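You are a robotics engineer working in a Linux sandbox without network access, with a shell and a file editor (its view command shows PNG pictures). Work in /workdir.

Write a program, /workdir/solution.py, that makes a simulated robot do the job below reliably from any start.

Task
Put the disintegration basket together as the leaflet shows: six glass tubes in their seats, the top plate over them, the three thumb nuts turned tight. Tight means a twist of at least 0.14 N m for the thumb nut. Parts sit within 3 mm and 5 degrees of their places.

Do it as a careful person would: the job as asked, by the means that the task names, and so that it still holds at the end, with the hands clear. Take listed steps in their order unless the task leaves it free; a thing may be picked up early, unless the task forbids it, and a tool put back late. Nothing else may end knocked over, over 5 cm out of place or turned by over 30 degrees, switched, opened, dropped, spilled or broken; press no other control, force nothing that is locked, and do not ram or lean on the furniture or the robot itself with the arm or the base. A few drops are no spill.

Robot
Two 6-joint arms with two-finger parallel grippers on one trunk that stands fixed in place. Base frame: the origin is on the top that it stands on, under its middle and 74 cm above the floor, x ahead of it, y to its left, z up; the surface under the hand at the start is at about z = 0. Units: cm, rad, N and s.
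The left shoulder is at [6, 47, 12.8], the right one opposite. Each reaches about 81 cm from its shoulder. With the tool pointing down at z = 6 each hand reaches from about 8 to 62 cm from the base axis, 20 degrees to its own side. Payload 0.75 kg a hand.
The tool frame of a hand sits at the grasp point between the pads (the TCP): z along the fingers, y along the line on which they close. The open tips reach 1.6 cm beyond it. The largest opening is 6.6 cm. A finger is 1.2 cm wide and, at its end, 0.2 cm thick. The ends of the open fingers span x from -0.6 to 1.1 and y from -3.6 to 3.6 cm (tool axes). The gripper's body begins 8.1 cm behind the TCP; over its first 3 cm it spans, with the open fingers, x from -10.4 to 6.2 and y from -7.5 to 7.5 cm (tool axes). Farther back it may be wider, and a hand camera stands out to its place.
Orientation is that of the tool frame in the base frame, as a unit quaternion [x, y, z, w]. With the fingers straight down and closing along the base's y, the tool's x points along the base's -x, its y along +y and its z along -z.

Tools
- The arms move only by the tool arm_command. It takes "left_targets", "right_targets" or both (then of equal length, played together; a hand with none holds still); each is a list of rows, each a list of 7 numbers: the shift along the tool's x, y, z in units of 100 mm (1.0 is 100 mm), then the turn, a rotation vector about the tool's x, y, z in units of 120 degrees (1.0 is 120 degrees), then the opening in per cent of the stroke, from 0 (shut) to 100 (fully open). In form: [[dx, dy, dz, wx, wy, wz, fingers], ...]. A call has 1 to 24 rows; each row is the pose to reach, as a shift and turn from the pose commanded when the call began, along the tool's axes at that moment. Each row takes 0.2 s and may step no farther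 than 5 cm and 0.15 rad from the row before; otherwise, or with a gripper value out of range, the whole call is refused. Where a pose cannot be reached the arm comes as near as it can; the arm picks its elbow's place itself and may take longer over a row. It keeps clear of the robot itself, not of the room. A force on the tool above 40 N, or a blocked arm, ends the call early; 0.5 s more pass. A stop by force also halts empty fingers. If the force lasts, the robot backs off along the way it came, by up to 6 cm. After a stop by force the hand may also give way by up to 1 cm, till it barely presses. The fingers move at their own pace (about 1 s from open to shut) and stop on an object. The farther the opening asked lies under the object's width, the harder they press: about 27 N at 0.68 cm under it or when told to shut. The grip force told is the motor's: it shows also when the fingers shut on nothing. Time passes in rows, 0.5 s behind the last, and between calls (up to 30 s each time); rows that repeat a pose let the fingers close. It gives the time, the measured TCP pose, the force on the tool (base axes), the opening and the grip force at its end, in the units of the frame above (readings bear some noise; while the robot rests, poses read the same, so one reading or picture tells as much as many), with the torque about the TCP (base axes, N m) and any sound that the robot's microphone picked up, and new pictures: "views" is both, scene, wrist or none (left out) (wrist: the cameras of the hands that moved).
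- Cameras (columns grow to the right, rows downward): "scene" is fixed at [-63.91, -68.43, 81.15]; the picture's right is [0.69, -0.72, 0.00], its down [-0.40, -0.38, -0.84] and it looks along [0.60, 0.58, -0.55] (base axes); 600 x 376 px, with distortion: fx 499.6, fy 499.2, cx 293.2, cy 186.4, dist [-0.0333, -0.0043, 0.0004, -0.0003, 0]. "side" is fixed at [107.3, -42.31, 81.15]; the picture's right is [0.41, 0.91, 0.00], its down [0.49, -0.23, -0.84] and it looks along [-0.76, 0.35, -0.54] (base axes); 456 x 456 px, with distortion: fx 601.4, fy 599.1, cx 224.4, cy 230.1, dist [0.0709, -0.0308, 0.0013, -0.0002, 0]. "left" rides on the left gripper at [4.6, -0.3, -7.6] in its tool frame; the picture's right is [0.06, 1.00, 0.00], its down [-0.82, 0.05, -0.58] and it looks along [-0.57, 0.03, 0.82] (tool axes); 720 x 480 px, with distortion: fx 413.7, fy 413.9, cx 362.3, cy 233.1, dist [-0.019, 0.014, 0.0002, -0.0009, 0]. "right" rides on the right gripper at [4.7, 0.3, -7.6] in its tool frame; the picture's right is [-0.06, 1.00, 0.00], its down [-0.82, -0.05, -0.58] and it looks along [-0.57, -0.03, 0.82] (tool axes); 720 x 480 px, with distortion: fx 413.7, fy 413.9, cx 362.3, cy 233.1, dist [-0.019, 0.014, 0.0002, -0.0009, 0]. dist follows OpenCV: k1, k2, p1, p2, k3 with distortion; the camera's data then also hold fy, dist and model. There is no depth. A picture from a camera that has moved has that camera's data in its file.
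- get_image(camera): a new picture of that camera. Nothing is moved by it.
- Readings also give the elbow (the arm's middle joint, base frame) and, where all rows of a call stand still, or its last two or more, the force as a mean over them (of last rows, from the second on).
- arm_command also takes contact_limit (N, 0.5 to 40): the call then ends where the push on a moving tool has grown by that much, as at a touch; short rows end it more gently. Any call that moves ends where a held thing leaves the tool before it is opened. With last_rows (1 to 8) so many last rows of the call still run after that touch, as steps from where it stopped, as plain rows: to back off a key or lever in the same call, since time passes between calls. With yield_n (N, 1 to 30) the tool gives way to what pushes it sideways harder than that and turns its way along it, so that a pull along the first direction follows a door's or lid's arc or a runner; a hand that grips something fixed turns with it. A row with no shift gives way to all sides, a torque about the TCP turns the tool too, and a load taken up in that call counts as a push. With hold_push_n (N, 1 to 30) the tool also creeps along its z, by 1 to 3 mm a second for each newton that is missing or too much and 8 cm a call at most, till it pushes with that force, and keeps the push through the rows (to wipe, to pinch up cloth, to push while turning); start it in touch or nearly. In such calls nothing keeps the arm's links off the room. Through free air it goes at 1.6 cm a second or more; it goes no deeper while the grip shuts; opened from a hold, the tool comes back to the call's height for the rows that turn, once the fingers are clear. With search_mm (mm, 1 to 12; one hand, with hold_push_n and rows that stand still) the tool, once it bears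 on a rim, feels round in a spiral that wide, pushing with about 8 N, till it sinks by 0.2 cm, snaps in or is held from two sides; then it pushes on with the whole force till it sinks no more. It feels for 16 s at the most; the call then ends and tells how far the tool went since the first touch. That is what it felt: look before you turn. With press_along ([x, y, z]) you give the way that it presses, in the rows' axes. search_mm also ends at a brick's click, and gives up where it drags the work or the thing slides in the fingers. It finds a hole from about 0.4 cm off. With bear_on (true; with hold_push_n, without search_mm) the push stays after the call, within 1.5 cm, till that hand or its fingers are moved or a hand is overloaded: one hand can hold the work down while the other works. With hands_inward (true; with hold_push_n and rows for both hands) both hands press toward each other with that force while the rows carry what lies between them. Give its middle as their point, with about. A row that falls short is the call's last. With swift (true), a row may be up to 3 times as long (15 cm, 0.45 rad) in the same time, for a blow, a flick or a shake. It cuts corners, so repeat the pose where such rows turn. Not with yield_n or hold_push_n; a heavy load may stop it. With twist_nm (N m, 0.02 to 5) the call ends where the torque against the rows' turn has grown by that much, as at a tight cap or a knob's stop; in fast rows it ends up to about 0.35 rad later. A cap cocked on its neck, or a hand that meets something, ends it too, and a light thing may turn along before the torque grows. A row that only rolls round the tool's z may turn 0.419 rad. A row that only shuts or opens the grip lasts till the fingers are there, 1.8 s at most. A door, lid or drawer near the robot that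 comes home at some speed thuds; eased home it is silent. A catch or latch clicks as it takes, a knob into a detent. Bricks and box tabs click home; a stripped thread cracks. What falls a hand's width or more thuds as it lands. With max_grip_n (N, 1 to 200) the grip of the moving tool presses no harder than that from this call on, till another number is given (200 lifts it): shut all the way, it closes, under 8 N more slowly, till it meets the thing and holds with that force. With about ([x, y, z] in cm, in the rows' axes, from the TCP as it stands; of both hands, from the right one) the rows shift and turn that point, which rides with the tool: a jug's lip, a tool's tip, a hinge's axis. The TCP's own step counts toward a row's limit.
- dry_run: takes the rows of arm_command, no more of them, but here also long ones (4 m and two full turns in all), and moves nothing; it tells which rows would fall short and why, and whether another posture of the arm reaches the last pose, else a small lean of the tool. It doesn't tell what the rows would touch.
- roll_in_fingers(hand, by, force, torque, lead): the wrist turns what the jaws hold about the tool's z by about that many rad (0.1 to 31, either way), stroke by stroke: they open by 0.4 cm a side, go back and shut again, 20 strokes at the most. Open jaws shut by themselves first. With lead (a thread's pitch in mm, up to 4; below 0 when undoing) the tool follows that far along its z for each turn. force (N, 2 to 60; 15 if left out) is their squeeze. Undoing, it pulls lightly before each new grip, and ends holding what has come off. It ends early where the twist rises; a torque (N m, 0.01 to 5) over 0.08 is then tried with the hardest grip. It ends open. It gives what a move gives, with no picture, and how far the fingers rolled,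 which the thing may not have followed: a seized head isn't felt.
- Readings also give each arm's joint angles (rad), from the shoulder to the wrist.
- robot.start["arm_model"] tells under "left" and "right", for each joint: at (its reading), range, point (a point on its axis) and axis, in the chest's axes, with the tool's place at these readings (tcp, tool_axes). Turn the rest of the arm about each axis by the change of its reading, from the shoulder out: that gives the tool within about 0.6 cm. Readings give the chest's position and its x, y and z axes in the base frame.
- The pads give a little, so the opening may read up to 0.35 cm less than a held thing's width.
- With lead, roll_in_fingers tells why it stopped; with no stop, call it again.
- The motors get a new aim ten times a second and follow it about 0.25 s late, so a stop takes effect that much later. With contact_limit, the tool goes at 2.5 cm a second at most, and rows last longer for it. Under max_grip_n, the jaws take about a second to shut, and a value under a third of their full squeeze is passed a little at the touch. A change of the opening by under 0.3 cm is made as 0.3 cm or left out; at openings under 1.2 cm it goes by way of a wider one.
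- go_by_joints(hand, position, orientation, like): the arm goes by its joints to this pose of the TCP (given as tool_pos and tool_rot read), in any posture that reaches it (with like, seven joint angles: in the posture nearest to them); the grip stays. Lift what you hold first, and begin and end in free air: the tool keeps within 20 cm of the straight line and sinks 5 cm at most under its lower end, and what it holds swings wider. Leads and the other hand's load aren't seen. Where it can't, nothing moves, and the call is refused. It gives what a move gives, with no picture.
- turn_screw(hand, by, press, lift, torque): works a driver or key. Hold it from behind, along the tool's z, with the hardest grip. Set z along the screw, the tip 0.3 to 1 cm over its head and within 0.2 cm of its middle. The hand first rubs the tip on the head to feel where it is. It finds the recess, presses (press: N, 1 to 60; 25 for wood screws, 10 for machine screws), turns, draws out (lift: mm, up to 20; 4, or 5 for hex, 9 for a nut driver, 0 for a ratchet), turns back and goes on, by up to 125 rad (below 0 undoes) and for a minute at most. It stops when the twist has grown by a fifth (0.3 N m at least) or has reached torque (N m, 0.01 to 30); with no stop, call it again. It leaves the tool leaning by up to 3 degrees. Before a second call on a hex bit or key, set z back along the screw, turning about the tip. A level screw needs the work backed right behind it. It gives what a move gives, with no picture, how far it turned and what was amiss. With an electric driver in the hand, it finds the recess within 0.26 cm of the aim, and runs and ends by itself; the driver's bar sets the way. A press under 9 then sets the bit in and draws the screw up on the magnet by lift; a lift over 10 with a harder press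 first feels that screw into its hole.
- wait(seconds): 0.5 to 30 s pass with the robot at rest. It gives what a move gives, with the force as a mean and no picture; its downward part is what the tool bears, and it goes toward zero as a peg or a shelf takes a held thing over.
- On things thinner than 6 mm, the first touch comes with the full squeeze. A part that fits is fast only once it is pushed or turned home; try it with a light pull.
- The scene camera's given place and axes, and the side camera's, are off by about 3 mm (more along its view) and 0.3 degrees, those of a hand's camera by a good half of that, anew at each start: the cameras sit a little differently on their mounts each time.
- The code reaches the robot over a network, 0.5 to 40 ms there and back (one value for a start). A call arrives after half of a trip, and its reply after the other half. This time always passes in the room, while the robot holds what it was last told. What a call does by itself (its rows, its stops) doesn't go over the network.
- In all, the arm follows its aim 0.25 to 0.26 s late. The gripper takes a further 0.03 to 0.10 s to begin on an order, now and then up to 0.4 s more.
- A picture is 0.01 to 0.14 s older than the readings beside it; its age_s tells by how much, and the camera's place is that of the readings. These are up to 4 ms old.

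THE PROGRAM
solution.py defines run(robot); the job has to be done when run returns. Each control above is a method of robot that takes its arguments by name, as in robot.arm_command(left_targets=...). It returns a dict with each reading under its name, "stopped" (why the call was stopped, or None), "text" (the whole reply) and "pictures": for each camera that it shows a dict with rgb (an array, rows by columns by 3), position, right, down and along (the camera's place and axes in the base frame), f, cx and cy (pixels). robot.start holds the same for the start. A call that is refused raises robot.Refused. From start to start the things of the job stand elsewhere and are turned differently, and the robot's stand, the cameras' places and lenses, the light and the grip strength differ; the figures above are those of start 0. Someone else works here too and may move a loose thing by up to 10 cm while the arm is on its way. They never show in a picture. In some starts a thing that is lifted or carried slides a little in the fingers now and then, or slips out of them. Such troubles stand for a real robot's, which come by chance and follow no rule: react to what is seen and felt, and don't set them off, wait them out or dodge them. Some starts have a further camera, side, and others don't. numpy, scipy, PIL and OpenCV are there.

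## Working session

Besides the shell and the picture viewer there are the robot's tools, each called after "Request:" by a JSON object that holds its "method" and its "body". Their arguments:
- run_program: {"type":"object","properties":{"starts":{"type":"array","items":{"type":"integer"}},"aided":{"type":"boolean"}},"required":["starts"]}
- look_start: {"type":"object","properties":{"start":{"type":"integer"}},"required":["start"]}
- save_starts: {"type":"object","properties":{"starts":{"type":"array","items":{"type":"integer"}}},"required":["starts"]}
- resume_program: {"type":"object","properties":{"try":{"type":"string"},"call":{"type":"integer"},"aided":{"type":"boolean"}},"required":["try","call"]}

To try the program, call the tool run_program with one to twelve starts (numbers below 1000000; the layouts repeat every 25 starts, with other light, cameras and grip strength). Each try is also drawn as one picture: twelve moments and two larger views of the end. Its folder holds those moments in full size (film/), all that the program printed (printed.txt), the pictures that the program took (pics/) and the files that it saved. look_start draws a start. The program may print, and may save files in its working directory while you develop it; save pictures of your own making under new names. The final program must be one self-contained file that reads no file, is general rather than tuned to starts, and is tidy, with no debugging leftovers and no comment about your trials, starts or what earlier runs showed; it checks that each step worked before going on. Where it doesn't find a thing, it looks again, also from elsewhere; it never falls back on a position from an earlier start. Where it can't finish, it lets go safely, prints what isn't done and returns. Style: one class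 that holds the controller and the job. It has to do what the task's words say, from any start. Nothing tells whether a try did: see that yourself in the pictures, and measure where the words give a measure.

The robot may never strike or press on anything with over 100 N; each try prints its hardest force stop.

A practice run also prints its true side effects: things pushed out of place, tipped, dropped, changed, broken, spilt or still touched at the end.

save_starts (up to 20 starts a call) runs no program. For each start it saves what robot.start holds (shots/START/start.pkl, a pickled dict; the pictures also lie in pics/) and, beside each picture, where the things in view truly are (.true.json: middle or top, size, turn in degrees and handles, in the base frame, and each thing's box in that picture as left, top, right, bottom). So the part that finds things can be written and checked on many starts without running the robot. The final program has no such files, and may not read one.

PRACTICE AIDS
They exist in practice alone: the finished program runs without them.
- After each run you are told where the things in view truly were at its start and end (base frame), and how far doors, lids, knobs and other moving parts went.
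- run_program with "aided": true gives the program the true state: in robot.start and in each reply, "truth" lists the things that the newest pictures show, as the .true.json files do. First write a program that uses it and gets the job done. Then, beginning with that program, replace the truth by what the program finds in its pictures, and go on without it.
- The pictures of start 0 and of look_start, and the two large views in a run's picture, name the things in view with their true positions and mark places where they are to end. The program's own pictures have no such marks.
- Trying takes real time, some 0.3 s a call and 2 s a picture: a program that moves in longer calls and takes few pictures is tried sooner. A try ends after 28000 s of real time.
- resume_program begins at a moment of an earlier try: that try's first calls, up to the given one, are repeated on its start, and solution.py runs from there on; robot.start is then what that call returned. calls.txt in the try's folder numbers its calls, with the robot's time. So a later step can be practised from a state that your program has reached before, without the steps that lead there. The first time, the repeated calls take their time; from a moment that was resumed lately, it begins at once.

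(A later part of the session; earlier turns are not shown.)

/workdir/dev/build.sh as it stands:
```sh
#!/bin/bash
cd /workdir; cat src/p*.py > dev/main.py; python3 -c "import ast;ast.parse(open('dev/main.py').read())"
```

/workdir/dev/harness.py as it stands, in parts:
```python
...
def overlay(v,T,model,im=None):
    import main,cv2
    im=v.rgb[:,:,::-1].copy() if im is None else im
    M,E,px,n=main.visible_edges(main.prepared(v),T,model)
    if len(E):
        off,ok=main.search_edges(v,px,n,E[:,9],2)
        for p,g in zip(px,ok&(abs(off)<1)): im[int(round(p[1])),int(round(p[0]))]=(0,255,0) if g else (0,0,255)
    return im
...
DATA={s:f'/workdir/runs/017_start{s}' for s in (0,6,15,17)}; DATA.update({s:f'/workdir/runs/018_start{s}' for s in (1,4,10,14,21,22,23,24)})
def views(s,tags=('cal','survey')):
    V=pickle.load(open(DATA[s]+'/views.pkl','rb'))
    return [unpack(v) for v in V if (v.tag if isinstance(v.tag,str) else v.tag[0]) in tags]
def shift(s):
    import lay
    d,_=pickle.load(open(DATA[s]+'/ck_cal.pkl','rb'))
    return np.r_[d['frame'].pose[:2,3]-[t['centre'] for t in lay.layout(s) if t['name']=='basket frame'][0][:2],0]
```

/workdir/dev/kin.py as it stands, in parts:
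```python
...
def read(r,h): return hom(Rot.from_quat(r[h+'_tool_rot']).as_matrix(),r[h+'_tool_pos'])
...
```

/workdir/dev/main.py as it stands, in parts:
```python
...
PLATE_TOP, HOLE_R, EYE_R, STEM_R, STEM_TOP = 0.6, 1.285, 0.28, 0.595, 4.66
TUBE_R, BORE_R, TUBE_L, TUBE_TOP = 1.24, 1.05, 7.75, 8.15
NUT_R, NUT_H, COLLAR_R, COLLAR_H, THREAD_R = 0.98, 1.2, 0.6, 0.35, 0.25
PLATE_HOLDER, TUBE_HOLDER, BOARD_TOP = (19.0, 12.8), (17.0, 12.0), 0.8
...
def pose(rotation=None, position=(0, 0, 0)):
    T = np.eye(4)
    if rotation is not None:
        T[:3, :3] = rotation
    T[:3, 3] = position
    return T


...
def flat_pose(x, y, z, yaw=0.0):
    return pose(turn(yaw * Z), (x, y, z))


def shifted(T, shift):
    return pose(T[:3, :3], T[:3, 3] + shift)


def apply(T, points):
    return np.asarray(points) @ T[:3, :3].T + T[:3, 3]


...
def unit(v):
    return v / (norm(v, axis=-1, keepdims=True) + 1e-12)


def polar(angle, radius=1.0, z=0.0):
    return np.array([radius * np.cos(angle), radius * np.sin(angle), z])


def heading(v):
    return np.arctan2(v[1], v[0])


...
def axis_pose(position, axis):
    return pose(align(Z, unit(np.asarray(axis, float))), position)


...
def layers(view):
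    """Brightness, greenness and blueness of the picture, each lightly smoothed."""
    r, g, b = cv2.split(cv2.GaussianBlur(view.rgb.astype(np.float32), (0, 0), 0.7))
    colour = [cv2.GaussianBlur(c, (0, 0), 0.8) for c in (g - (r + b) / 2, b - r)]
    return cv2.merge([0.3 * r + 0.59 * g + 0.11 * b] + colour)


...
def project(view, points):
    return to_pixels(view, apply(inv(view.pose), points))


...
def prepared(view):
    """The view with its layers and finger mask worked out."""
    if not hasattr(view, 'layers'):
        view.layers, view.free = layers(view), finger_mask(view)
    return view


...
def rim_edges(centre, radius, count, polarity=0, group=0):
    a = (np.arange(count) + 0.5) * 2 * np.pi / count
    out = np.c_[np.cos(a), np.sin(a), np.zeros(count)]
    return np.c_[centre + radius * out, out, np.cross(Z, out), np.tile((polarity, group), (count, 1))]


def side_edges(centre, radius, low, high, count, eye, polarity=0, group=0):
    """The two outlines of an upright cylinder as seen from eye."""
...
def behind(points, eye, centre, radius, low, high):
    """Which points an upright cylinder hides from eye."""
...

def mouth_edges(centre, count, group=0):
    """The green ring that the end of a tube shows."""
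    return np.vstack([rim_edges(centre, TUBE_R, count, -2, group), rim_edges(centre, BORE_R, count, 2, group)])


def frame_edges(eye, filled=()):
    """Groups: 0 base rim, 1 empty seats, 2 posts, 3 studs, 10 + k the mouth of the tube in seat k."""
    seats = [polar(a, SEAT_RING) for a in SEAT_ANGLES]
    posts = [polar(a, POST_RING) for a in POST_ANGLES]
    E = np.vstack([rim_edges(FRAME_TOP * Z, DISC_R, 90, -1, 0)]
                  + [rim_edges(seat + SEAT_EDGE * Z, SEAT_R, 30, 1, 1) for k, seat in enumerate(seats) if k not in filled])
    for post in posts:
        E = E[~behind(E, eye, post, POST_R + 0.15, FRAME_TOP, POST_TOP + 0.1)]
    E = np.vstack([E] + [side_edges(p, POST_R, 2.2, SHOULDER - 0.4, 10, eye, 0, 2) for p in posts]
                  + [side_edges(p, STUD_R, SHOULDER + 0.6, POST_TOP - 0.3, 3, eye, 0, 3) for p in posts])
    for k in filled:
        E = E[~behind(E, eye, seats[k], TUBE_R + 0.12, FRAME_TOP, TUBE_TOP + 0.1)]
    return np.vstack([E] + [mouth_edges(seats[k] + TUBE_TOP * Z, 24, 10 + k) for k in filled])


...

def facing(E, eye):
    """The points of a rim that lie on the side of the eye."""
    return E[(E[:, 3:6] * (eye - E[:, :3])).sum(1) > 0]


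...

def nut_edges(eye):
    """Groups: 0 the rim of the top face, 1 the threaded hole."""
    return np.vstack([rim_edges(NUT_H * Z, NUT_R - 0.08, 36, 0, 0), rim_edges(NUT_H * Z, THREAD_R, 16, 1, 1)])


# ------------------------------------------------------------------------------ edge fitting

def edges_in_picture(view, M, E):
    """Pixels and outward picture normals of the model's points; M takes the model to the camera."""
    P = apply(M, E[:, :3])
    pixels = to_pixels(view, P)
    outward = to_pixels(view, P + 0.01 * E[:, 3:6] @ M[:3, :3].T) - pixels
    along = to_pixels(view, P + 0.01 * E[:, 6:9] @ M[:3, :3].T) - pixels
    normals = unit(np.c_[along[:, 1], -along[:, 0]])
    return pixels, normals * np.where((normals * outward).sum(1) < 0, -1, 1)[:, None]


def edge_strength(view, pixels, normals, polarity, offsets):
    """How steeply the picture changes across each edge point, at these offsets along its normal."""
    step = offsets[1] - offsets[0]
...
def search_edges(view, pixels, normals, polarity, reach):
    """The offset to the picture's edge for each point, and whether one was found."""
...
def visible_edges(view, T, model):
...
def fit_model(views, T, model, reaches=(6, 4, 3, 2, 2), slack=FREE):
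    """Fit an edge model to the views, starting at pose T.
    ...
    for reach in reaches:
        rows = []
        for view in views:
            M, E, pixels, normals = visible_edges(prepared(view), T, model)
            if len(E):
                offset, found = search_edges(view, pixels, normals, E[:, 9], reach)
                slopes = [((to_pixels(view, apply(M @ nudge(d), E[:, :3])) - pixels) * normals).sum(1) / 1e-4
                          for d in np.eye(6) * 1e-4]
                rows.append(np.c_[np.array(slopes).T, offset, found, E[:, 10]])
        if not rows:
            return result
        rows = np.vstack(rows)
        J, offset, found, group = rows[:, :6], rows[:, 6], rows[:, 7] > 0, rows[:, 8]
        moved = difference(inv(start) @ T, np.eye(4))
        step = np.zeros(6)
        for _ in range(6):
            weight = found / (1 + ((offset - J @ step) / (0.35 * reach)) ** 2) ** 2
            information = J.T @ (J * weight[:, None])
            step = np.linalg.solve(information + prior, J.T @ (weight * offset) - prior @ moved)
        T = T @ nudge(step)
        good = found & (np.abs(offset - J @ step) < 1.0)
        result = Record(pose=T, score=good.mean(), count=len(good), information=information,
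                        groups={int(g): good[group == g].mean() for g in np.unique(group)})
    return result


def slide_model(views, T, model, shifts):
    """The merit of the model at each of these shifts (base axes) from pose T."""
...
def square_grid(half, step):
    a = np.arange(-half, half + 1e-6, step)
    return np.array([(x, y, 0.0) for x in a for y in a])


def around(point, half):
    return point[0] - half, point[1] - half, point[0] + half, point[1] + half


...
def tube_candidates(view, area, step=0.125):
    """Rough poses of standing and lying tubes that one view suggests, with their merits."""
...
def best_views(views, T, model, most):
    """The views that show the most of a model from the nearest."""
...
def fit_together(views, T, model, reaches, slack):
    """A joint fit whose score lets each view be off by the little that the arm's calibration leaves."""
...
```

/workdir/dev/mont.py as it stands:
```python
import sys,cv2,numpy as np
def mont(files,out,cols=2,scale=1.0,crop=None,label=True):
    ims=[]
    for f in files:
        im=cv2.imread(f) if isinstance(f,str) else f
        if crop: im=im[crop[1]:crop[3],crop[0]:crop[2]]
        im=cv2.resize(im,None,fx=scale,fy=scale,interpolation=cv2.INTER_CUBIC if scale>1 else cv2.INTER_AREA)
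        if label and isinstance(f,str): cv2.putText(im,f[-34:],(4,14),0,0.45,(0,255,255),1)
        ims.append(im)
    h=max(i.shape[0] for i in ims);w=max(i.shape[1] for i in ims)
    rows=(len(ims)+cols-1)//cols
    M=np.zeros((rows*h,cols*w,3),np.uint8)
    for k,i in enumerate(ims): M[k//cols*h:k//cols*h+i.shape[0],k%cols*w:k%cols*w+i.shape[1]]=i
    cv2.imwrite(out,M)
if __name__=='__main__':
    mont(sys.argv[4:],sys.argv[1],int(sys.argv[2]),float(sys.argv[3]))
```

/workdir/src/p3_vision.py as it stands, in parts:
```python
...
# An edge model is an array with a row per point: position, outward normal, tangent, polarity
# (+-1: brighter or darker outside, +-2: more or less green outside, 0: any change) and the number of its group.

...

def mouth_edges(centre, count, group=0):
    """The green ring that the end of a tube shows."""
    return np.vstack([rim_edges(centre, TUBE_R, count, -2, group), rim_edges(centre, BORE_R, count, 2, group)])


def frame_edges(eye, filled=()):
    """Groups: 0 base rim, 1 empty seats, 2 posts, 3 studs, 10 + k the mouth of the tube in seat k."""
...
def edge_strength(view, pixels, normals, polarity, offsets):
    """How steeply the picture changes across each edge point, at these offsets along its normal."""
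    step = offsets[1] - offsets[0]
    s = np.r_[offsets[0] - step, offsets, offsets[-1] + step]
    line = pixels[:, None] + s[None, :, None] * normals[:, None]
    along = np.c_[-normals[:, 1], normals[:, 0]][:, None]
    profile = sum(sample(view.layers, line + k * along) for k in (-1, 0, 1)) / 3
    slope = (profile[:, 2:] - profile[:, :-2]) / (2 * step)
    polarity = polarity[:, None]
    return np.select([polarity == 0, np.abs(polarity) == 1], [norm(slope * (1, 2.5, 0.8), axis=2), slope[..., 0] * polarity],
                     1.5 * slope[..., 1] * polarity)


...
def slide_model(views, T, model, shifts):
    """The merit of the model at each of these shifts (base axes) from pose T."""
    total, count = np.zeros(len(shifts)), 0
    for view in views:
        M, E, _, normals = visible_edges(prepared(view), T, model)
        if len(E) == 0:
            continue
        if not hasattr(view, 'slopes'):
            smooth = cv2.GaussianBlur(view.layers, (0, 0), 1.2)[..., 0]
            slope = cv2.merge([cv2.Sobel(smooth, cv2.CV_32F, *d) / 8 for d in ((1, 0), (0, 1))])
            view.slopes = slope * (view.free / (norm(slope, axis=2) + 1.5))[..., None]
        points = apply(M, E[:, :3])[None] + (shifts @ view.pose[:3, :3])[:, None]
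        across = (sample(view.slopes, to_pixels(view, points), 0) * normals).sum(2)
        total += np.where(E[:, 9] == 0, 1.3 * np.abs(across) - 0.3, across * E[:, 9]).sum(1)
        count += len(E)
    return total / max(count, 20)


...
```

View /workdir/v/a.png

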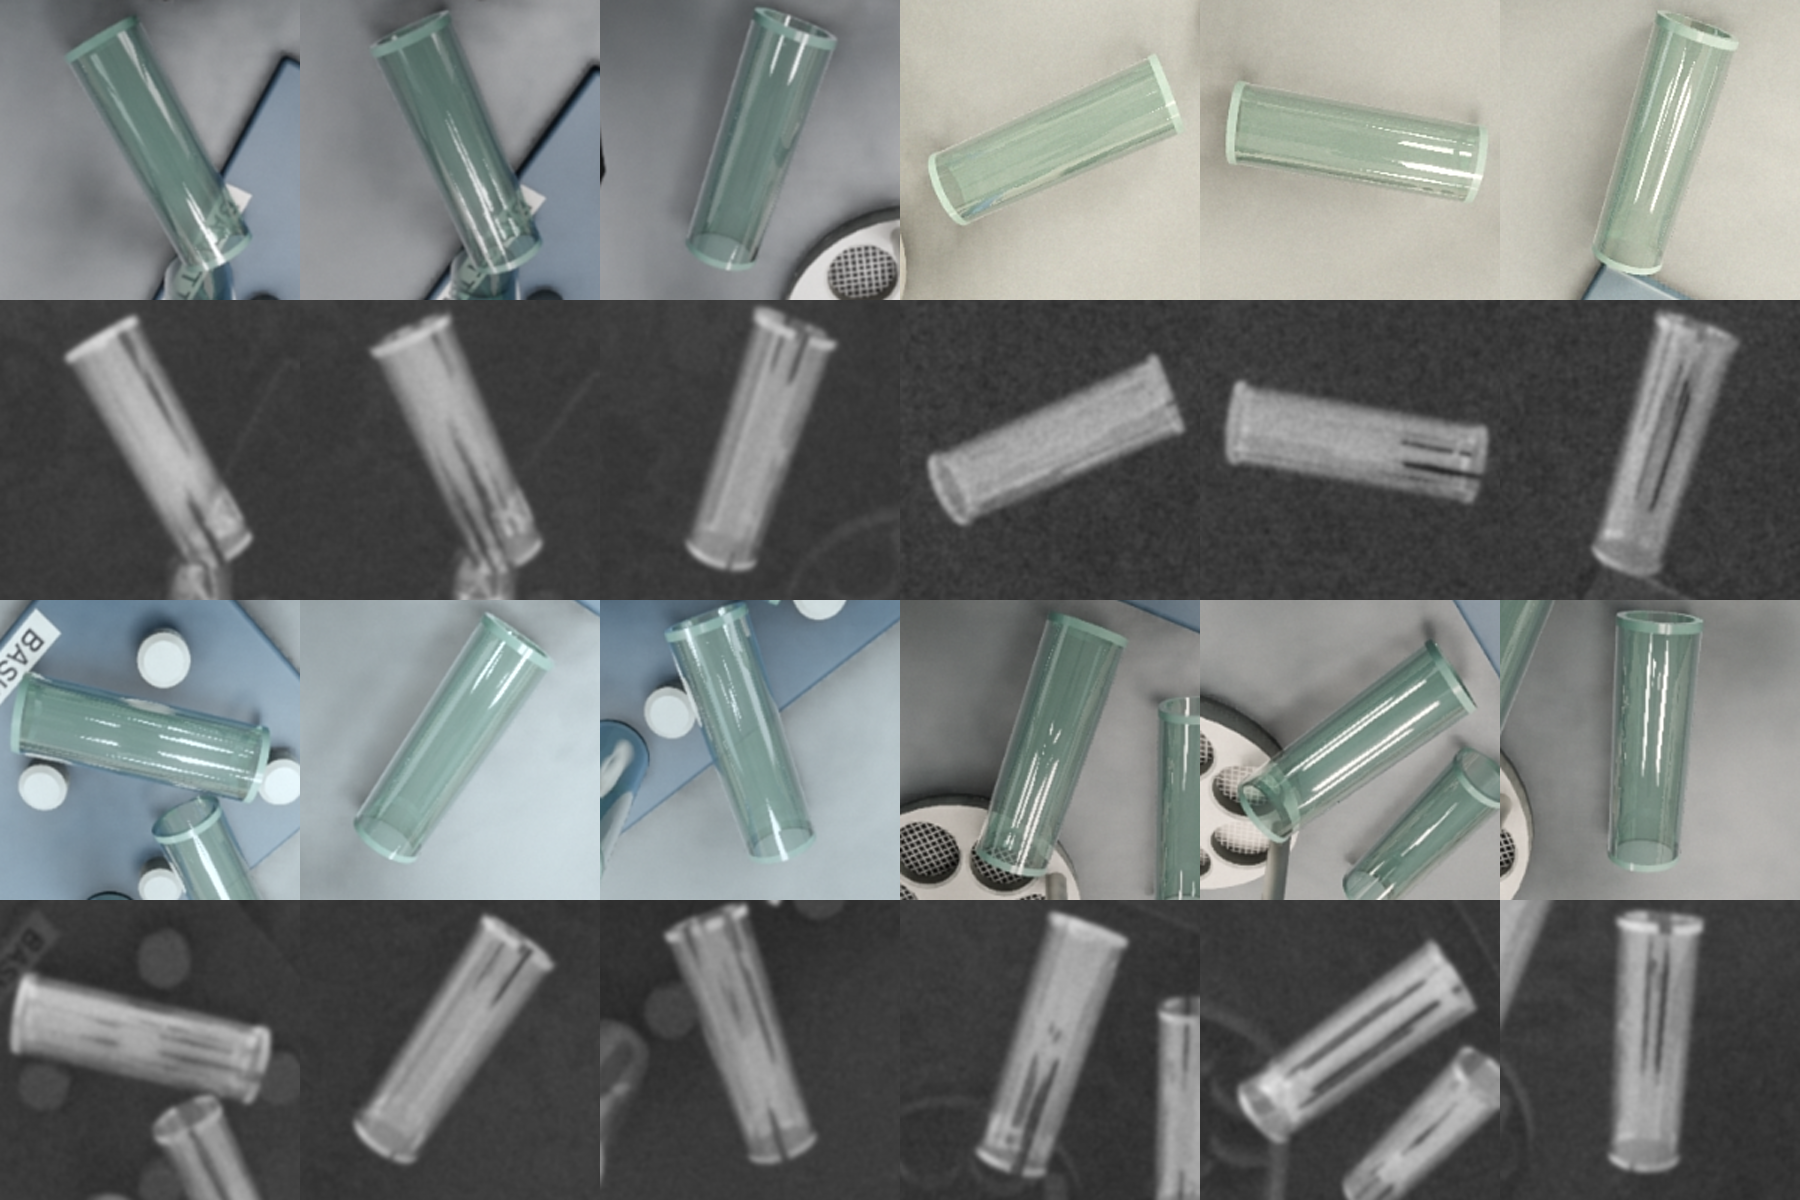

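```bash
cd /workdir; python3 - <<'E'
s=open('src/p3_vision.py').read()
a=s.index('def mouth_edges('); b=s.index('def frame_edges(')
s=s[:a]+'''def near_side(E, eye):
    """For each point of a rim, the cosine between its outward normal and the way to the eye, seen along z."""
    return (E[:, 3:5] * unit(eye[:2] - E[:, :2])).sum(1)


def mouth_edges(centre, eye, count, group=0):
    """The green band round the end of a tube, seen from beyond that end."""
    outer, inner = rim_edges(centre, TUBE_R, count, -2, group), rim_edges(centre, BORE_R, count, 2, group)
    outer[near_side(outer, eye) > 0, 2] -= BAND
    inner[near_side(inner, eye) < 0, 2] -= BAND
    return np.vstack([outer, inner])


'''+s[b:]
s=s.replace("mouth_edges(seats[k] + TUBE_TOP * Z, 24, 10 + k)","mouth_edges(seats[k] + TUBE_TOP * Z, eye, 24, 10 + k)")
a=s.index('def facing('); b=s.index('def nut_edges(')
s=s[:a]+'''def end_arc(z, radius, way, eye, count, polarity=0, group=0):
    """The part of a cylinder's end that belongs to its outline; way is 1 for the upper end and -1 for the lower."""
    E = rim_edges(z * Z, radius, count, polarity, group)
    E = E[near_side(E, eye) * np.sign((eye[2] - z) * way) < -0.35]
    E[:, 3:6] = way * Z
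    return E


def tube_edges(eye):
    """Groups: 0 the end nearer to the eye, 1 the other end, 2 the sides."""
    if eye[2] < TUBE_L / 2:
        return tube_edges(eye * (1, 1, -1) + TUBE_L * Z) * np.r_[np.tile((1, 1, -1), 3), 1, 1] + np.eye(11)[2] * TUBE_L
    steep = unit(eye - TUBE_L * Z)[2]
    near = mouth_edges(TUBE_L * Z, eye, 32) if steep > 0.55 else end_arc(TUBE_L, TUBE_R, 1, eye, 40, -2, 0)
    if steep > 0.97:
        return near
    return np.vstack([near, end_arc(0, TUBE_R, -1, eye, 40, -2, 1), side_edges(0 * Z, TINT_R, 0.6, TUBE_L - 0.6, 16, eye, -2, 2)])


'''+s[b:]
s=s.replace('''                rows.append(np.c_[np.array(slopes).T, offset, found, E[:, 10]])''','''                rows.append(np.c_[np.array(slopes).T, offset, found, E[:, 9:]])''')
s=s.replace('''        J, offset, found, group = rows[:, :6], rows[:, 6], rows[:, 7] > 0, rows[:, 8]
''','''        J, offset, found, by_colour, group = rows[:, :6], rows[:, 6], rows[:, 7] > 0, np.abs(rows[:, 8]) == 2, rows[:, 9]
''')
s=s.replace("good = found & (np.abs(offset - J @ step) < 1.0)","good = found & (np.abs(offset - J @ step) < 1.0 + 0.6 * by_colour)")
open('src/p3_vision.py','w').write(s)
s=open('src/p1_geometry.py').read()
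s=s.replace("TUBE_R, BORE_R, TUBE_L, TUBE_TOP = 1.24, 1.05, 7.75, 8.15","TUBE_R, BORE_R, TUBE_L, TUBE_TOP, BAND, TINT_R = 1.24, 1.05, 7.75, 8.15, 0.25, 1.1")
open('src/p1_geometry.py','w').write(s)
E
dev/build.sh; cat > /tmp/d5.py <<'E'
import sys; sys.path.insert(0,'/workdir/dev')
import mont,glob,cv2,pickle,lay,time,main
from main import *
from harness import *
np.set_printoptions(precision=2,suppress=True,linewidth=200)
R={0:[],1:[],2:[]}
for s in (1,21,10,22,23,14):
    W=[v for v in views(s,('close',)) if v.tag[1]['name']=='basket tube' and v.tag[1]['tilt']==90]
    for a,b in zip(W[::2],W[1::2]):
        c=np.array(a.tag[1]['centre'])+shift(s)
        T=max(tube_candidates(a,np.array(around(c,8))),key=lambda k:k[0]*(k[1][2,2]<.5))[1]
        f=fit_together([a,b],T,tube_edges,(10,8,6,4,3),[.15,.15,.001,1,1,1])
        one=[fit_model([v],f.pose,tube_edges,(4,3,3),[.15,.15,.001,1,1,1]) for v in (a,b)]
        print(s,np.array(f.scores),'z %.2f tilt %.1f'%(apply(f.pose,TUBE_L/2*Z)[2],57*f.pose[2,2]),'single',[('%.2f %.1f'%(apply(o.pose,TUBE_L/2*Z)[2],57*o.pose[2,2])) for o in one])
        for v in (a,b):
            T=fit_model([v],f.pose,tube_edges,(4,3),[.01]*3+[.1,.1,.1]).pose
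            M,E,px,n=visible_edges(v,T,tube_edges); off,ok=search_edges(v,px,n,E[:,9],4)
            for g in R: R[g]+=list(off[ok&(E[:,10]==g)]*M[2,3]/413)
print({g:(np.median(r).round(3),np.std(r).round(3)) for g,r in R.items()})
E
python3 /tmp/d5.py;  python3 /tmp/d3.py
```

```text
1 [0.86 0.75] z 1.09 tilt -0.8 single ['1.09 -0.3', '0.93 -4.4']
1 [0.94 0.79] z 1.04 tilt -1.2 single ['0.99 -1.1', '1.67 -8.6']
1 [0.98 0.89] z 1.03 tilt 0.8 single ['0.96 0.2', '1.24 -0.8']
21 [0.85 0.81] z 0.98 tilt -1.3 single ['1.02 -0.5', '1.11 0.2']
21 [0.95 0.87] z 1.17 tilt -1.6 single ['1.18 0.2', '1.15 -1.9']
21 [0.82 0.82] z 1.24 tilt -0.2 single ['1.24 0.4', '1.31 -2.3']
21 [0.84 0.79] z 1.12 tilt 3.1 single ['1.16 1.3', '1.12 0.9']
10 [0.98 0.9 ] z 1.21 tilt 0.1 single ['1.14 -1.2', '1.20 0.4']
22 [0.87 0.81] z 1.17 tilt -1.1 single ['1.15 -1.3', '1.17 1.1']
22 [0.89 0.76] z 1.14 tilt -2.1 single ['1.26 -7.4', '1.64 -7.4']
23 [0.98 0.82] z 1.41 tilt -0.3 single ['1.43 2.8', '1.20 -5.6']
23 [0.85 0.81] z 1.31 tilt -1.3 single ['1.29 -0.8', '1.28 -2.4']
14 [0.92 0.89] z 1.12 tilt 2.1 single ['1.39 7.8', '1.47 7.7']
{0: (np.float64(-0.001), np.float64(0.039)), 1: (np.float64(-0.001), np.float64(0.02)), 2: (np.float64(0.01), np.float64(0.057))}
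0 0.76/0.70/4(0.4 z-0.3 t0) 0.91/0.82/4(0.4 z-0.1 t0) 0.76/0.69/4(0.3 z-0.1 t0) 0.66/0.68/4(0.4 z-0.2 t1) 0.91/0.95/2(0.4 z-0.0 t0) 1.00/0.87/4(0.2 z-0.2 t2) MISS [] false 1 [(np.float64(0.32), False, array([20.2, 25.7,  1.2]))] 4s
6 0.68/0.75/4(0.2 z-0.1 t0) 0.52/0.86/3(0.2 z-0.2 t1) 0.77/0.79/4(0.2 z-0.2 t1) 1.00/0.95/4(0.2 z-0.1 t0) 0.98/0.63/4(0.3 z-0.3 t-4) MISS [array([17.1, 22.2,  4.7])] false 1 [(np.float64(0.14), False, array([18. , 18.6,  0.5]))] 4s
15 0.69/0.73/4(0.4 z-0.2 t0) 0.64/0.65/4(0.4 z-0.2 t1) 0.58/0.64/4(0.4 z-0.3 t0) 1.00/0.95/4(0.2 z-0.1 t0) 0.97/0.86/4(0.5 z-0.3 t-2) 0.97/0.88/4(0.4 z-0.2 t0) MISS [] false 0 [] 4s
17 0.71/0.69/4(0.3 z-0.1 t1) 0.67/0.67/4(0.3 z-0.3 t1) 0.65/0.68/4(0.2 z-0.1 t1) 1.00/0.97/4(0.2 z-0.0 t0) 1.00/1.00/4(0.3 z-0.0 t0) MISS [array([20.4, 34.1,  3.9])] false 0 [] 4s
1 0.59/0.65/4(0.5 z-0.2 t1) 0.71/0.75/4(0.3 z-0.1 t2) 0.97/0.92/4(0.3 z-0.2 t-1) 0.98/0.80/4(0.5 z-0.2 t-1) 0.95/0.95/4(0.4 z-0.2 t-1) 0.97/0.97/4(0.2 z-0.0 t0) MISS [] false 0 [] 5s
4 0.51/0.62/3(0.4 z-0.2 t4) 0.65/0.66/2(0.3 z-0.2 t1) 0.75/0.61/3(0.3 z-0.3 t1) 1.00/1.00/4(0.4 z-0.4 t0) 0.89/0.91/4(0.1 z-0.1 t0) MISS [array([19.6, 34.2,  3.9])] false 2 [(np.float64(0.27), False, array([ 18.7, -17.4,   3.6])), (np.float64(0.17), False, array([19.7, 12.3,  4.3]))] 5s
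10 0.91/0.82/4(0.3 z-0.2 t0) 0.74/0.71/4(0.4 z-0.2 t1) 0.73/0.78/4(0.3 z-0.1 t0) 0.50/0.60/3(0.4 z-0.2 t1) 0.59/0.72/4(0.3 z-0.2 t0) 1.00/0.99/4(0.4 z-0.1 t-2) MISS [] false 0 [] 5s
14 0.73/0.75/4(0.3 z-0.1 t1) 1.00/0.72/4(0.6 z-0.1 t4) 0.74/0.87/4(0.2 z-0.1 t0) 0.69/0.65/4(0.3 z-0.3 t1) 0.95/0.96/4(0.1 z0.1 t-3) MISS [array([20.5, 34.2,  4.7])] false 1 [(np.float64(0.32), False, array([23.6, 30.1,  1.5]))] 5s
21 0.72/0.73/4(0.2 z-0.1 t0) 0.61/0.75/4(0.5 z-0.4 t0) 0.98/0.96/4(0.2 z0.0 t0) 0.97/0.99/4(0.2 z-0.2 t0) 0.98/0.72/3(0.2 z-0.1 t0) 0.92/0.88/4(0.1 z0.1 t0) MISS [] false 0 [] 5s
22 0.80/0.81/4(0.2 z-0.2 t0) 0.60/0.71/4(0.3 z-0.3 t0) 0.75/0.77/4(0.2 z-0.1 t1) 0.71/0.60/4(0.1 z-0.1 t0) 0.98/0.98/4(0.2 z-0.1 t-1) 1.00/0.97/4(0.2 z-0.2 t-1) MISS [] false 1 [(np.float64(0.34), False, array([28.9, 29.6, -0.4]))] 5s
23 0.77/0.73/4(0.5 z-0.4 t2) 0.78/0.73/4(0.5 z-0.4 t1) 0.76/0.71/4(0.5 z-0.5 t1) 1.00/0.90/4(0.3 z-0.1 t-3) 1.00/0.85/3(0.3 z-0.1 t0) MISS [array([16.6, 17.9,  4.7])] false 1 [(np.float64(0.15), False, array([17.9, 14.1, -0.5]))] 5s
24 0.67/0.65/4(0.5 z-0.1 t1) 0.60/0.62/4(0.4 z-0.2 t1) 0.67/0.72/2(0.4 z-0.2 t4) 0.85/0.87/4(0.1 z-0.1 t0) 0.98/0.98/4(0.1 z-0.1 t-1) MISS [array([22. , 33.6,  3.9])] false 0 [] 5s
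```

```bash
cd /workdir; sed -i 's/        off,ok=main.search_edges(v,px,n,E\[:,9\],2)/        off,ok=main.search_edges(v,px,n,E[:,9],3)/; s/ok&(abs(off)<1))/ok\&(abs(off)<1+.6*(abs(E[:,9])==2)))/' dev/harness.py; cat > /tmp/d6.py <<'E'
import sys; sys.path.insert(0,'/workdir/dev')
import mont,glob,cv2,pickle,lay,time,main
from main import *
from harness import *
np.set_printoptions(precision=2,suppress=True,linewidth=200)
ims=[];gs=[]
for s,c in ((6,(17.1,22.2,.8)),(4,(19.6,34.2,0)),(14,(20.5,34.2,.8)),(23,(16.6,17.9,.8))):
    V=views(s); T=flat_pose(*c)
    for v in best_views(V,T,tube_edges,4):
        f=fit_model([v],T,tube_edges,(8,5,3),[.01,.01,.001,.3,.3,.1]); print(s,{g:round(x,2) for g,x in f.groups.items()},end=' ')
        p=project(v,apply(f.pose,5*Z)).astype(int); y0=max(p[1]-55,0); x0=max(p[0]-55,0)
        ims.append(cv2.resize(overlay(v,f.pose,tube_edges)[y0:y0+110,x0:x0+110],None,fx=2,fy=2,interpolation=cv2.INTER_NEAREST))
        g=prepared(v).layers[y0:y0+110,x0:x0+110,1]
        gs.append(cv2.resize(cv2.cvtColor(np.clip((g-np.median(g))*8+60,0,255).astype(np.uint8),cv2.COLOR_GRAY2BGR),None,fx=2,fy=2))
mont.mont(ims[:8]+gs[:8]+ims[8:]+gs[8:],'/workdir/v/a.png',8,1)
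E
python3 /tmp/d6.py | sed 's/np.float64//g'
```

```text
6 {0: (0.28), 1: (0.85), 2: (0.44)} 6 {0: (0.52), 1: (1.0), 2: (0.56)} 6 {0: (0.59), 1: (0.93), 2: (0.53)} 6 {0: (1.0), 1: (1.0), 2: (0.62)} 4 {0: (0.48), 1: (0.46), 2: (0.12)} 4 {0: (0.61), 1: (0.71), 2: (0.16)} 4 {0: (0.08), 1: (0.87), 2: (0.41)} 4 {0: (0.85), 1: (0.86), 2: (0.12)} 14 {0: (0.45), 1: (0.57), 2: (0.31)} 14 {0: (0.52), 1: (0.21), 2: (0.56)} 14 {0: (0.83), 1: (0.8), 2: (0.5)} 14 {0: (0.12), 1: (0.6), 2: (0.56)} 23 {0: (0.25), 1: (0.86), 2: (0.59)} 23 {0: (0.25), 1: (0.57), 2: (0.38)} 23 {0: (0.92), 1: (1.0), 2: (0.41)} 23 {0: (0.81), 1: (0.87), 2: (0.38)} 
```

View /workdir/v/a.png

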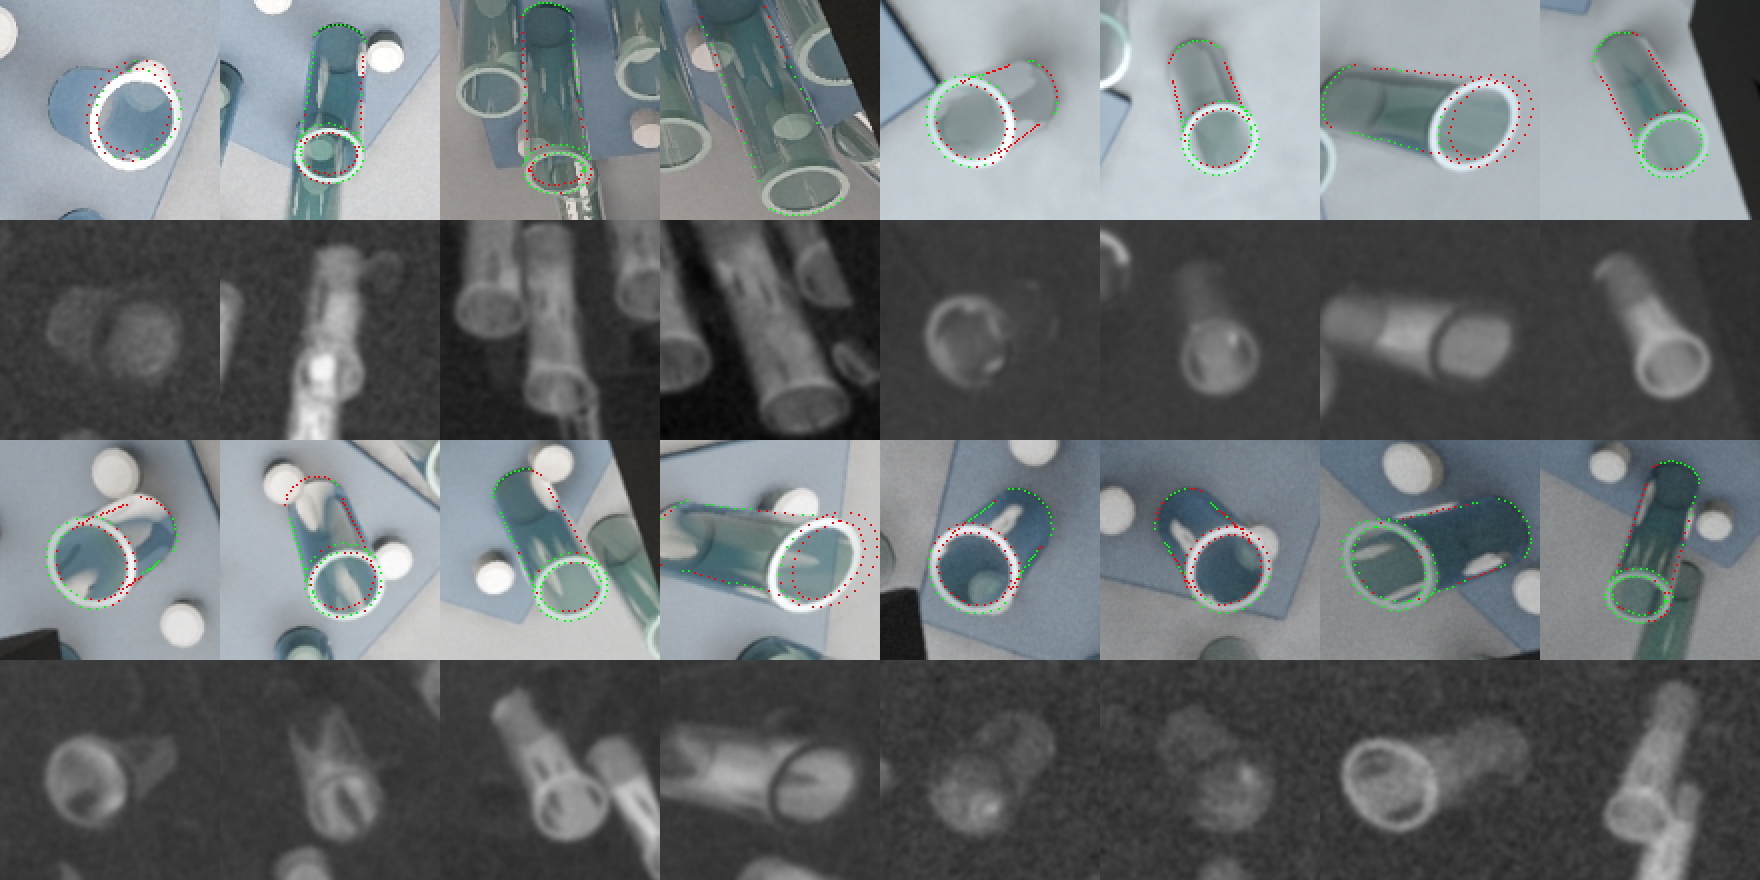

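```bash
cd /workdir; python3 - <<'E'
s=open('src/p3_vision.py').read()
a=s.index('def mouth_edges('); b=s.index('def frame_edges(')
s=s[:a]+'''def mouth_edges(centre, count, group=0):
    """The pale green ring that the end of a tube shows."""
    return np.vstack([rim_edges(centre, TUBE_R, count, -3, group), rim_edges(centre, BORE_R, count, 3, group)])


'''+s[b:]
s=s.replace("mouth_edges(seats[k] + TUBE_TOP * Z, eye, 24, 10 + k)","mouth_edges(seats[k] + TUBE_TOP * Z, 24, 10 + k)")
s=s.replace('''    near = mouth_edges(TUBE_L * Z, eye, 32) if steep > 0.55 else end_arc(TUBE_L, TUBE_R, 1, eye, 40, -2, 0)
    if steep > 0.97:
        return near
    return np.vstack([near, end_arc(0, TUBE_R, -1, eye, 40, -2, 1), side_edges(0 * Z, TINT_R, 0.6, TUBE_L - 0.6, 16, eye, -2, 2)])
''','''    if steep > 0.65:
        return np.vstack([mouth_edges(TUBE_L * Z, 36), end_arc(0, TUBE_R, -1, eye, 30, 0, 1),
                          side_edges(0 * Z, TUBE_R - 0.03, 0.4, TUBE_L - 1.5, 8, eye, 0, 2)])
    return np.vstack([end_arc(TUBE_L, TUBE_R, 1, eye, 40, -2, 0), end_arc(0, TUBE_R, -1, eye, 40, -2, 1),
                      side_edges(0 * Z, TINT_R, 0.6, TUBE_L - 0.6, 16, eye, -2, 2)])
''')
s=s.replace('''    return np.select([polarity == 0, np.abs(polarity) == 1], [norm(slope * (1, 2.5, 0.8), axis=2), slope[..., 0] * polarity],
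                     1.5 * slope[..., 1] * polarity)
''','''    brighter, greener = slope[..., 0] * np.sign(polarity), 3 * slope[..., 1] * np.sign(polarity)
    return np.choose(np.abs(polarity).astype(int), [norm(slope * (1, 2.5, 0.8), axis=2), brighter, greener,
                                                    np.maximum(brighter, 0) + np.maximum(greener, 0)])
''')
s=s.replace("np.abs(rows[:, 8]) == 2","np.abs(rows[:, 8]) > 1").replace("1.0 + 0.6 * by_colour","1.0 + 0.5 * by_colour")
s=s.replace("# (+-1: brighter or darker outside, +-2: more or less green outside, 0: any change) and the number of its group.","# (1: brighter outside, 2: greener outside, 3: either; negative: inside; 0: any change) and the number of its group.")
s=s.replace("across * E[:, 9]).sum(1)","across * np.sign(E[:, 9])).sum(1)")
open('src/p3_vision.py','w').write(s)
s=open('src/p1_geometry.py').read()
s=s.replace("TUBE_TOP, BAND, TINT_R = 1.24, 1.05, 7.75, 8.15, 0.25, 1.1","TUBE_TOP, TINT_R = 1.24, 1.05, 7.75, 8.15, 1.1")
open('src/p1_geometry.py','w').write(s)
E
sed -i 's/1+.6\*(abs(E\[:,9\])==2)/1+.5*(abs(E[:,9])>1)/' dev/harness.py; dev/build.sh; python3 /tmp/d3.py | sed 's/np.float64//g; s/array//g'
```

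```text
0 0.99/0.96/4(0.3 z-0.2 t0) 0.92/0.82/4(0.4 z-0.2 t0) 0.88/0.91/4(0.3 z-0.2 t0) 0.93/0.91/4(0.4 z-0.2 t0) 0.96/0.93/2(0.4 z-0.0 t0) 1.00/0.79/4(0.2 z-0.1 t3) MISS [] false 49 [((0.51), False, ([15.2, 11.8,  4.4])), ((0.5), False, ([15.6,  7.5,  3.6]))] 6s
6 0.96/0.91/4(0.2 z-0.2 t0) 0.98/0.98/4(0.2 z-0.2 t0) 0.92/0.96/4(0.2 z-0.1 t0) 0.97/0.89/3(0.2 z-0.2 t1) 1.00/0.94/4(0.2 z-0.1 t0) 0.97/0.73/4(0.2 z-0.1 t0) MISS [] false 33 [((0.52), False, ([16. ,  7.9,  3.6])), ((0.51), False, ([14.5,  6.5,  3.8]))] 5s
15 0.90/0.89/4(0.4 z-0.3 t0) 0.94/0.90/4(0.3 z-0.2 t0) 0.91/0.92/4(0.4 z-0.3 t0) 1.00/0.94/4(0.2 z-0.1 t0) 0.95/0.84/4(0.5 z-0.3 t-2) 0.97/0.86/4(0.4 z-0.2 t0) MISS [] false 17 [((0.46), False, ([ 17.6, -16.2,   4.3])), ((0.45), False, ([ 17.7, -15.5,   3.5]))] 4s
17 0.92/0.94/4(0.3 z-0.0 t0) 0.96/0.80/4(0.3 z-0.0 t0) 1.00/0.97/4(0.3 z-0.0 t0) 0.92/0.85/4(0.2 z-0.1 t0) 1.00/0.96/4(0.2 z-0.0 t0) 1.00/1.00/4(0.3 z-0.0 t0) MISS [] false 15 [((0.49), False, ([ 20.4, -25.2,   3.5])), ((0.43), False, ([ 18. , -28.5,   3.7]))] 4s
1 0.95/0.96/4(0.4 z-0.1 t0) 0.88/0.88/4(0.4 z-0.2 t1) 0.95/0.92/4(0.3 z-0.2 t-1) 0.97/0.88/4(0.4 z-0.1 t0) 0.95/0.94/4(0.4 z-0.2 t-1) 0.97/0.97/4(0.2 z-0.0 t0) MISS [] false 21 [((0.48), False, ([ 16.7, -13.5,   3.8])), ((0.47), False, ([ 17.9, -14.9,   3.7]))] 6s
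4 0.95/0.94/3(0.4 z-0.3 t1) 0.94/0.92/2(0.4 z-0.4 t1) 0.93/0.92/4(0.3 z-0.2 t1) 0.81/0.82/3(0.3 z-0.3 t0) 1.00/0.99/4(0.4 z-0.4 t0) 0.87/0.90/4(0.1 z-0.1 t0) MISS [] false 31 [((0.55), False, ([ 14.9, -21.8,   3.7])), ((0.55), False, ([ 15. , -21.8,   3.7]))] 6s
10 0.95/0.89/4(0.2 z-0.2 t1) 0.95/0.95/4(0.4 z-0.2 t0) 0.93/0.94/4(0.3 z-0.2 t0) 0.98/0.95/3(0.5 z-0.3 t0) 0.96/0.94/4(0.2 z-0.2 t0) 1.00/1.00/4(0.4 z-0.2 t-2) MISS [] false 64 [((0.58), False, ([ 34.8, -22.2,   4.4])), ((0.58), False, ([ 31.6, -22.1,   4. ]))] 9s
14 0.98/0.96/4(0.3 z-0.2 t0) 0.89/0.95/4(0.3 z-0.1 t0) 0.95/0.77/4(0.4 z-0.2 t0) 0.96/0.96/4(0.3 z-0.2 t0) 0.94/0.94/4(0.1 z-0.1 t0) 0.95/0.93/4(0.1 z0.1 t-3) MISS [] false 32 [((0.53), False, ([ 20.9, -14.1,   3.8])), ((0.52), False, ([ 20.9, -14. ,   3.8]))] 7s
21 0.86/0.91/4(0.2 z-0.1 t0) 0.95/0.92/4(0.1 z-0.0 t0) 0.98/0.95/4(0.2 z0.0 t0) 0.95/0.99/4(0.2 z-0.2 t0) 0.98/0.83/3(0.2 z-0.1 t-1) 0.92/0.87/4(0.1 z0.1 t0) MISS [] false 23 [((0.44), False, ([22. , -7.3,  4.3])), ((0.42), False, ([ 22.6, -10.4,   3.7]))] 6s
22 0.93/0.95/4(0.2 z-0.2 t0) 0.96/0.94/4(0.3 z-0.3 t0) 0.98/0.96/4(0.2 z-0.2 t0) 0.93/0.95/4(0.2 z-0.2 t0) 0.98/0.97/4(0.2 z-0.1 t-1) 1.00/0.98/4(0.2 z-0.2 t-1) MISS [] false 29 [((0.47), False, ([ 11. , -19. ,   3.7])), ((0.47), False, ([ 12.7, -19.9,   3.6]))] 7s
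23 0.92/0.89/4(0.5 z-0.5 t0) 0.97/0.92/4(0.4 z-0.3 t1) 0.89/0.90/4(0.5 z-0.4 t0) 0.95/0.91/4(0.4 z-0.4 t0) 0.97/0.89/4(0.3 z-0.1 t-3) 0.98/0.86/3(0.4 z-0.2 t-2) MISS [] false 58 [((0.55), False, ([ 18.3, -22. ,   3.8])), ((0.52), False, ([ 18.7, -22.4,   3.7]))] 8s
24 0.96/0.94/4(0.5 z-0.2 t0) 0.98/0.94/4(0.5 z-0.2 t0) 0.97/0.99/4(0.4 z-0.2 t0) 0.96/0.81/2(0.4 z-0.3 t3) 0.84/0.91/4(0.1 z-0.1 t0) 0.98/0.98/4(0.1 z-0.1 t-1) MISS [] false 31 [((0.52), False, ([ 14.2, -18.6,   3.6])), ((0.51), False, ([ 14.2, -18.6,   3.6]))] 7s
```

```bash
cd /workdir; python3 - <<'E'
s=open('src/p3_vision.py').read()
a=s.index('def nut_edges('); b=s.index('# ------------------------------------------------------------------------------ edge fitting')
s=s[:a]+'''def nut_edges(eye):
    """Groups: 0 the rim of a face, 1 the hole, 2 the collar, 3 the knurled sides."""
    steep = unit(eye - NUT_H / 2 * Z)[2]
    if steep > 0.55:
        return np.vstack([rim_edges(NUT_H * Z, FACE_R, 36, 0, 0), rim_edges(NUT_H * Z, THREAD_R, 16, 1, 1)])
    if steep < -0.55:
        face = rim_edges(COLLAR_H * Z, FACE_R, 36, 0, 0)
        return np.vstack([face[~behind(face, eye, 0 * Z, COLLAR_R, 0, COLLAR_H - 0.01)],
                          rim_edges(0 * Z, MOUTH_R, 16, 1, 1), rim_edges(0 * Z, COLLAR_R, 16, 0, 2)])
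    faces = np.vstack([rim_edges(z * Z, NUT_R - 0.04, 36, 0, 0) for z in (COLLAR_H, NUT_H)])
    collar = np.vstack([end_arc(0, COLLAR_R, -1, eye, 30, 0, 2), side_edges(0 * Z, COLLAR_R, 0.06, 0.26, 3, eye, 0, 2)])
    rows = [faces[near_side(faces, eye) > 0.3], collar[~behind(collar, eye, 0 * Z, NUT_R + 0.05, COLLAR_H, NUT_H)],
            side_edges(0 * Z, NUT_R, COLLAR_H + 0.1, NUT_H - 0.1, 6, eye, 0, 3)]
    if abs(steep) > 0.15:
        rows.append(end_arc(NUT_H if steep > 0 else COLLAR_H, NUT_R - 0.04, np.sign(steep), eye, 30, 0, 0))
    return np.vstack(rows)


'''+s[b:]
open('src/p3_vision.py','w').write(s)
s=open('src/p1_geometry.py').read()
s=s.replace("NUT_R, NUT_H, COLLAR_R, COLLAR_H, THREAD_R = 0.98, 1.2, 0.6, 0.35, 0.25","NUT_R, NUT_H, FACE_R, COLLAR_R, COLLAR_H, THREAD_R, MOUTH_R = 0.98, 1.2, 0.9, 0.55, 0.35, 0.25, 0.32")
open('src/p1_geometry.py','w').write(s)
s=open('src/p4_finding.py').read()
s=s.replace("LOG=[]\n",'''LOG=[]


def nut_poses(spot):
    """The ways in which a nut can rest on the surface at spot: upright, upside down, or on its side."""
    lying = [axis_pose(spot + NUT_R * Z - polar(a, 0.75), polar(a)) for a in np.radians(np.arange(0, 360, 15))]
    return [[axis_pose(spot, Z)], [axis_pose(spot + NUT_H * Z, -Z)], lying]


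def fit_nut(views, spot, reach=1.0):
    """The best fit of a nut near spot, which lies on the surface that bears it."""
    shifts = square_grid(reach, 0.07)
    fits = []
    for poses in nut_poses(spot):
        merits = [slide_model(views[:1], T, nut_edges, shifts) for T in poses]
        for k in np.argsort([-merit.max() for merit in merits])[:5]:
            start = shifted(poses[k], shifts[merits[k].argmax()])
            slack = [0.01, 0.01, 0.001, 0.3, 0.3, 0.3] if len(poses) == 1 else [0.06, 0.06, 0.001, 0.3, 0.3, 0.3]
            fits.append(fit_together(views, start, nut_edges, (6, 4, 3, 2), slack))
    return fits
''')
open('src/p4_finding.py','w').write(s)
E
dev/build.sh; cat > /tmp/d7.py <<'E'
import sys; sys.path.insert(0,'/workdir/dev')
import mont,glob,cv2,pickle,lay,time,main
from main import *
from harness import *
np.set_printoptions(precision=2,suppress=True,linewidth=200)
ims=[]
for s in DATA:
    G={}
    for v in views(s,('close',)):
        if v.tag[1]['name']=='thumb nut': G.setdefault(tuple(v.tag[1]['centre']),[]).append(v)
    line=''
    for c,W in G.items():
        t=W[0].tag[1]; spot=(np.array(c)+shift(s))*(1,1,0)+t['foot_top_z'][0]*Z
        F=fit_nut(W,spot); best=max(F[2:],key=lambda f:f.score)
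        f=F[0] if t['tilt']==0 else F[1] if t['tilt']==180 else best
        line+=' | t%d up %.2f dn %.2f side %.2f z%.2f'%(t['tilt'],F[0].score,F[1].score,best.score,apply(f.pose,.6*Z)[2]-c[2])
        if t['tilt']==90: print([(round(f.score,2),round(57.3*heading(f.pose[:3,2]))) for f in F[2:]])
        if t['tilt']>0:
            for v in W:
                T=fit_model([v],f.pose,nut_edges,(4,2,2),[.01]*3+[.08]*3).pose
                p=project(v,apply(T,.6*Z)).astype(int)
                ims.append(cv2.resize(overlay(v,T,nut_edges)[p[1]-38:p[1]+37,p[0]-38:p[0]+37],None,fx=4,fy=4,interpolation=cv2.INTER_NEAREST))
    print(s,line)
mont.mont(ims,'/workdir/v/a.png',6,1)
E
python3 /tmp/d7.py | sed 's/np.float64//g; s/array//g'
```

```text
[((0.61), -103), ((0.63), -97), ((0.62), 180), ((0.56), -151), ((0.59), 3)]
0  | t0 up 1.00 dn 0.59 side 0.66 z0.16 | t0 up 1.00 dn 0.63 side 0.63 z0.01 | t90 up 0.52 dn 0.46 side 0.63 z-0.31
6  | t180 up 0.78 dn 0.74 side 0.55 z-0.15 | t0 up 1.00 dn 0.60 side 0.60 z0.12 | t0 up 1.00 dn 0.56 side 0.52 z0.05
15  | t0 up 1.00 dn 0.66 side 0.60 z0.02 | t0 up 1.00 dn 0.57 side 0.63 z0.05 | t0 up 1.00 dn 0.65 side 0.64 z-0.04
17  | t0 up 1.00 dn 0.59 side 0.61 z-0.00 | t0 up 1.00 dn 0.57 side 0.63 z0.04 | t0 up 1.00 dn 0.56 side 0.60 z0.06
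1  | t0 up 1.00 dn 0.59 side 0.56 z0.17 | t0 up 1.00 dn 0.57 side 0.56 z0.13 | t0 up 1.00 dn 0.56 side 0.53 z0.11
4  | t0 up 1.00 dn 0.60 side 0.63 z-0.10 | t0 up 1.00 dn 0.57 side 0.56 z0.03 | t0 up 1.00 dn 0.60 side 0.52 z0.04
[((0.76), -63), ((0.7), 118), ((0.71), -154), ((0.62), 28), ((0.57), 42)]
10  | t90 up 0.51 dn 0.49 side 0.76 z-0.25 | t0 up 1.00 dn 0.60 side 0.61 z0.11 | t0 up 1.00 dn 0.62 side 0.73 z0.08
14  | t0 up 1.00 dn 0.66 side 0.70 z0.07 | t180 up 0.81 dn 0.82 side 0.57 z-0.15 | t0 up 1.00 dn 0.56 side 0.60 z0.00
21  | t0 up 1.00 dn 0.59 side 0.62 z0.08 | t0 up 0.94 dn 0.53 side 0.51 z0.02 | t0 up 1.00 dn 0.56 side 0.56 z0.01
22  | t0 up 1.00 dn 0.59 side 0.59 z0.07 | t0 up 1.00 dn 0.57 side 0.51 z-0.04 | t0 up 1.00 dn 0.56 side 0.58 z-0.06
23  | t0 up 1.00 dn 0.68 side 0.61 z0.05 | t0 up 1.00 dn 0.63 side 0.49 z0.05 | t0 up 1.00 dn 0.65 side 0.58 z0.11
24  | t0 up 1.00 dn 0.59 side 0.62 z-0.07 | t0 up 1.00 dn 0.57 side 0.60 z0.09 | t0 up 1.00 dn 0.56 side 0.59 z0.04
```

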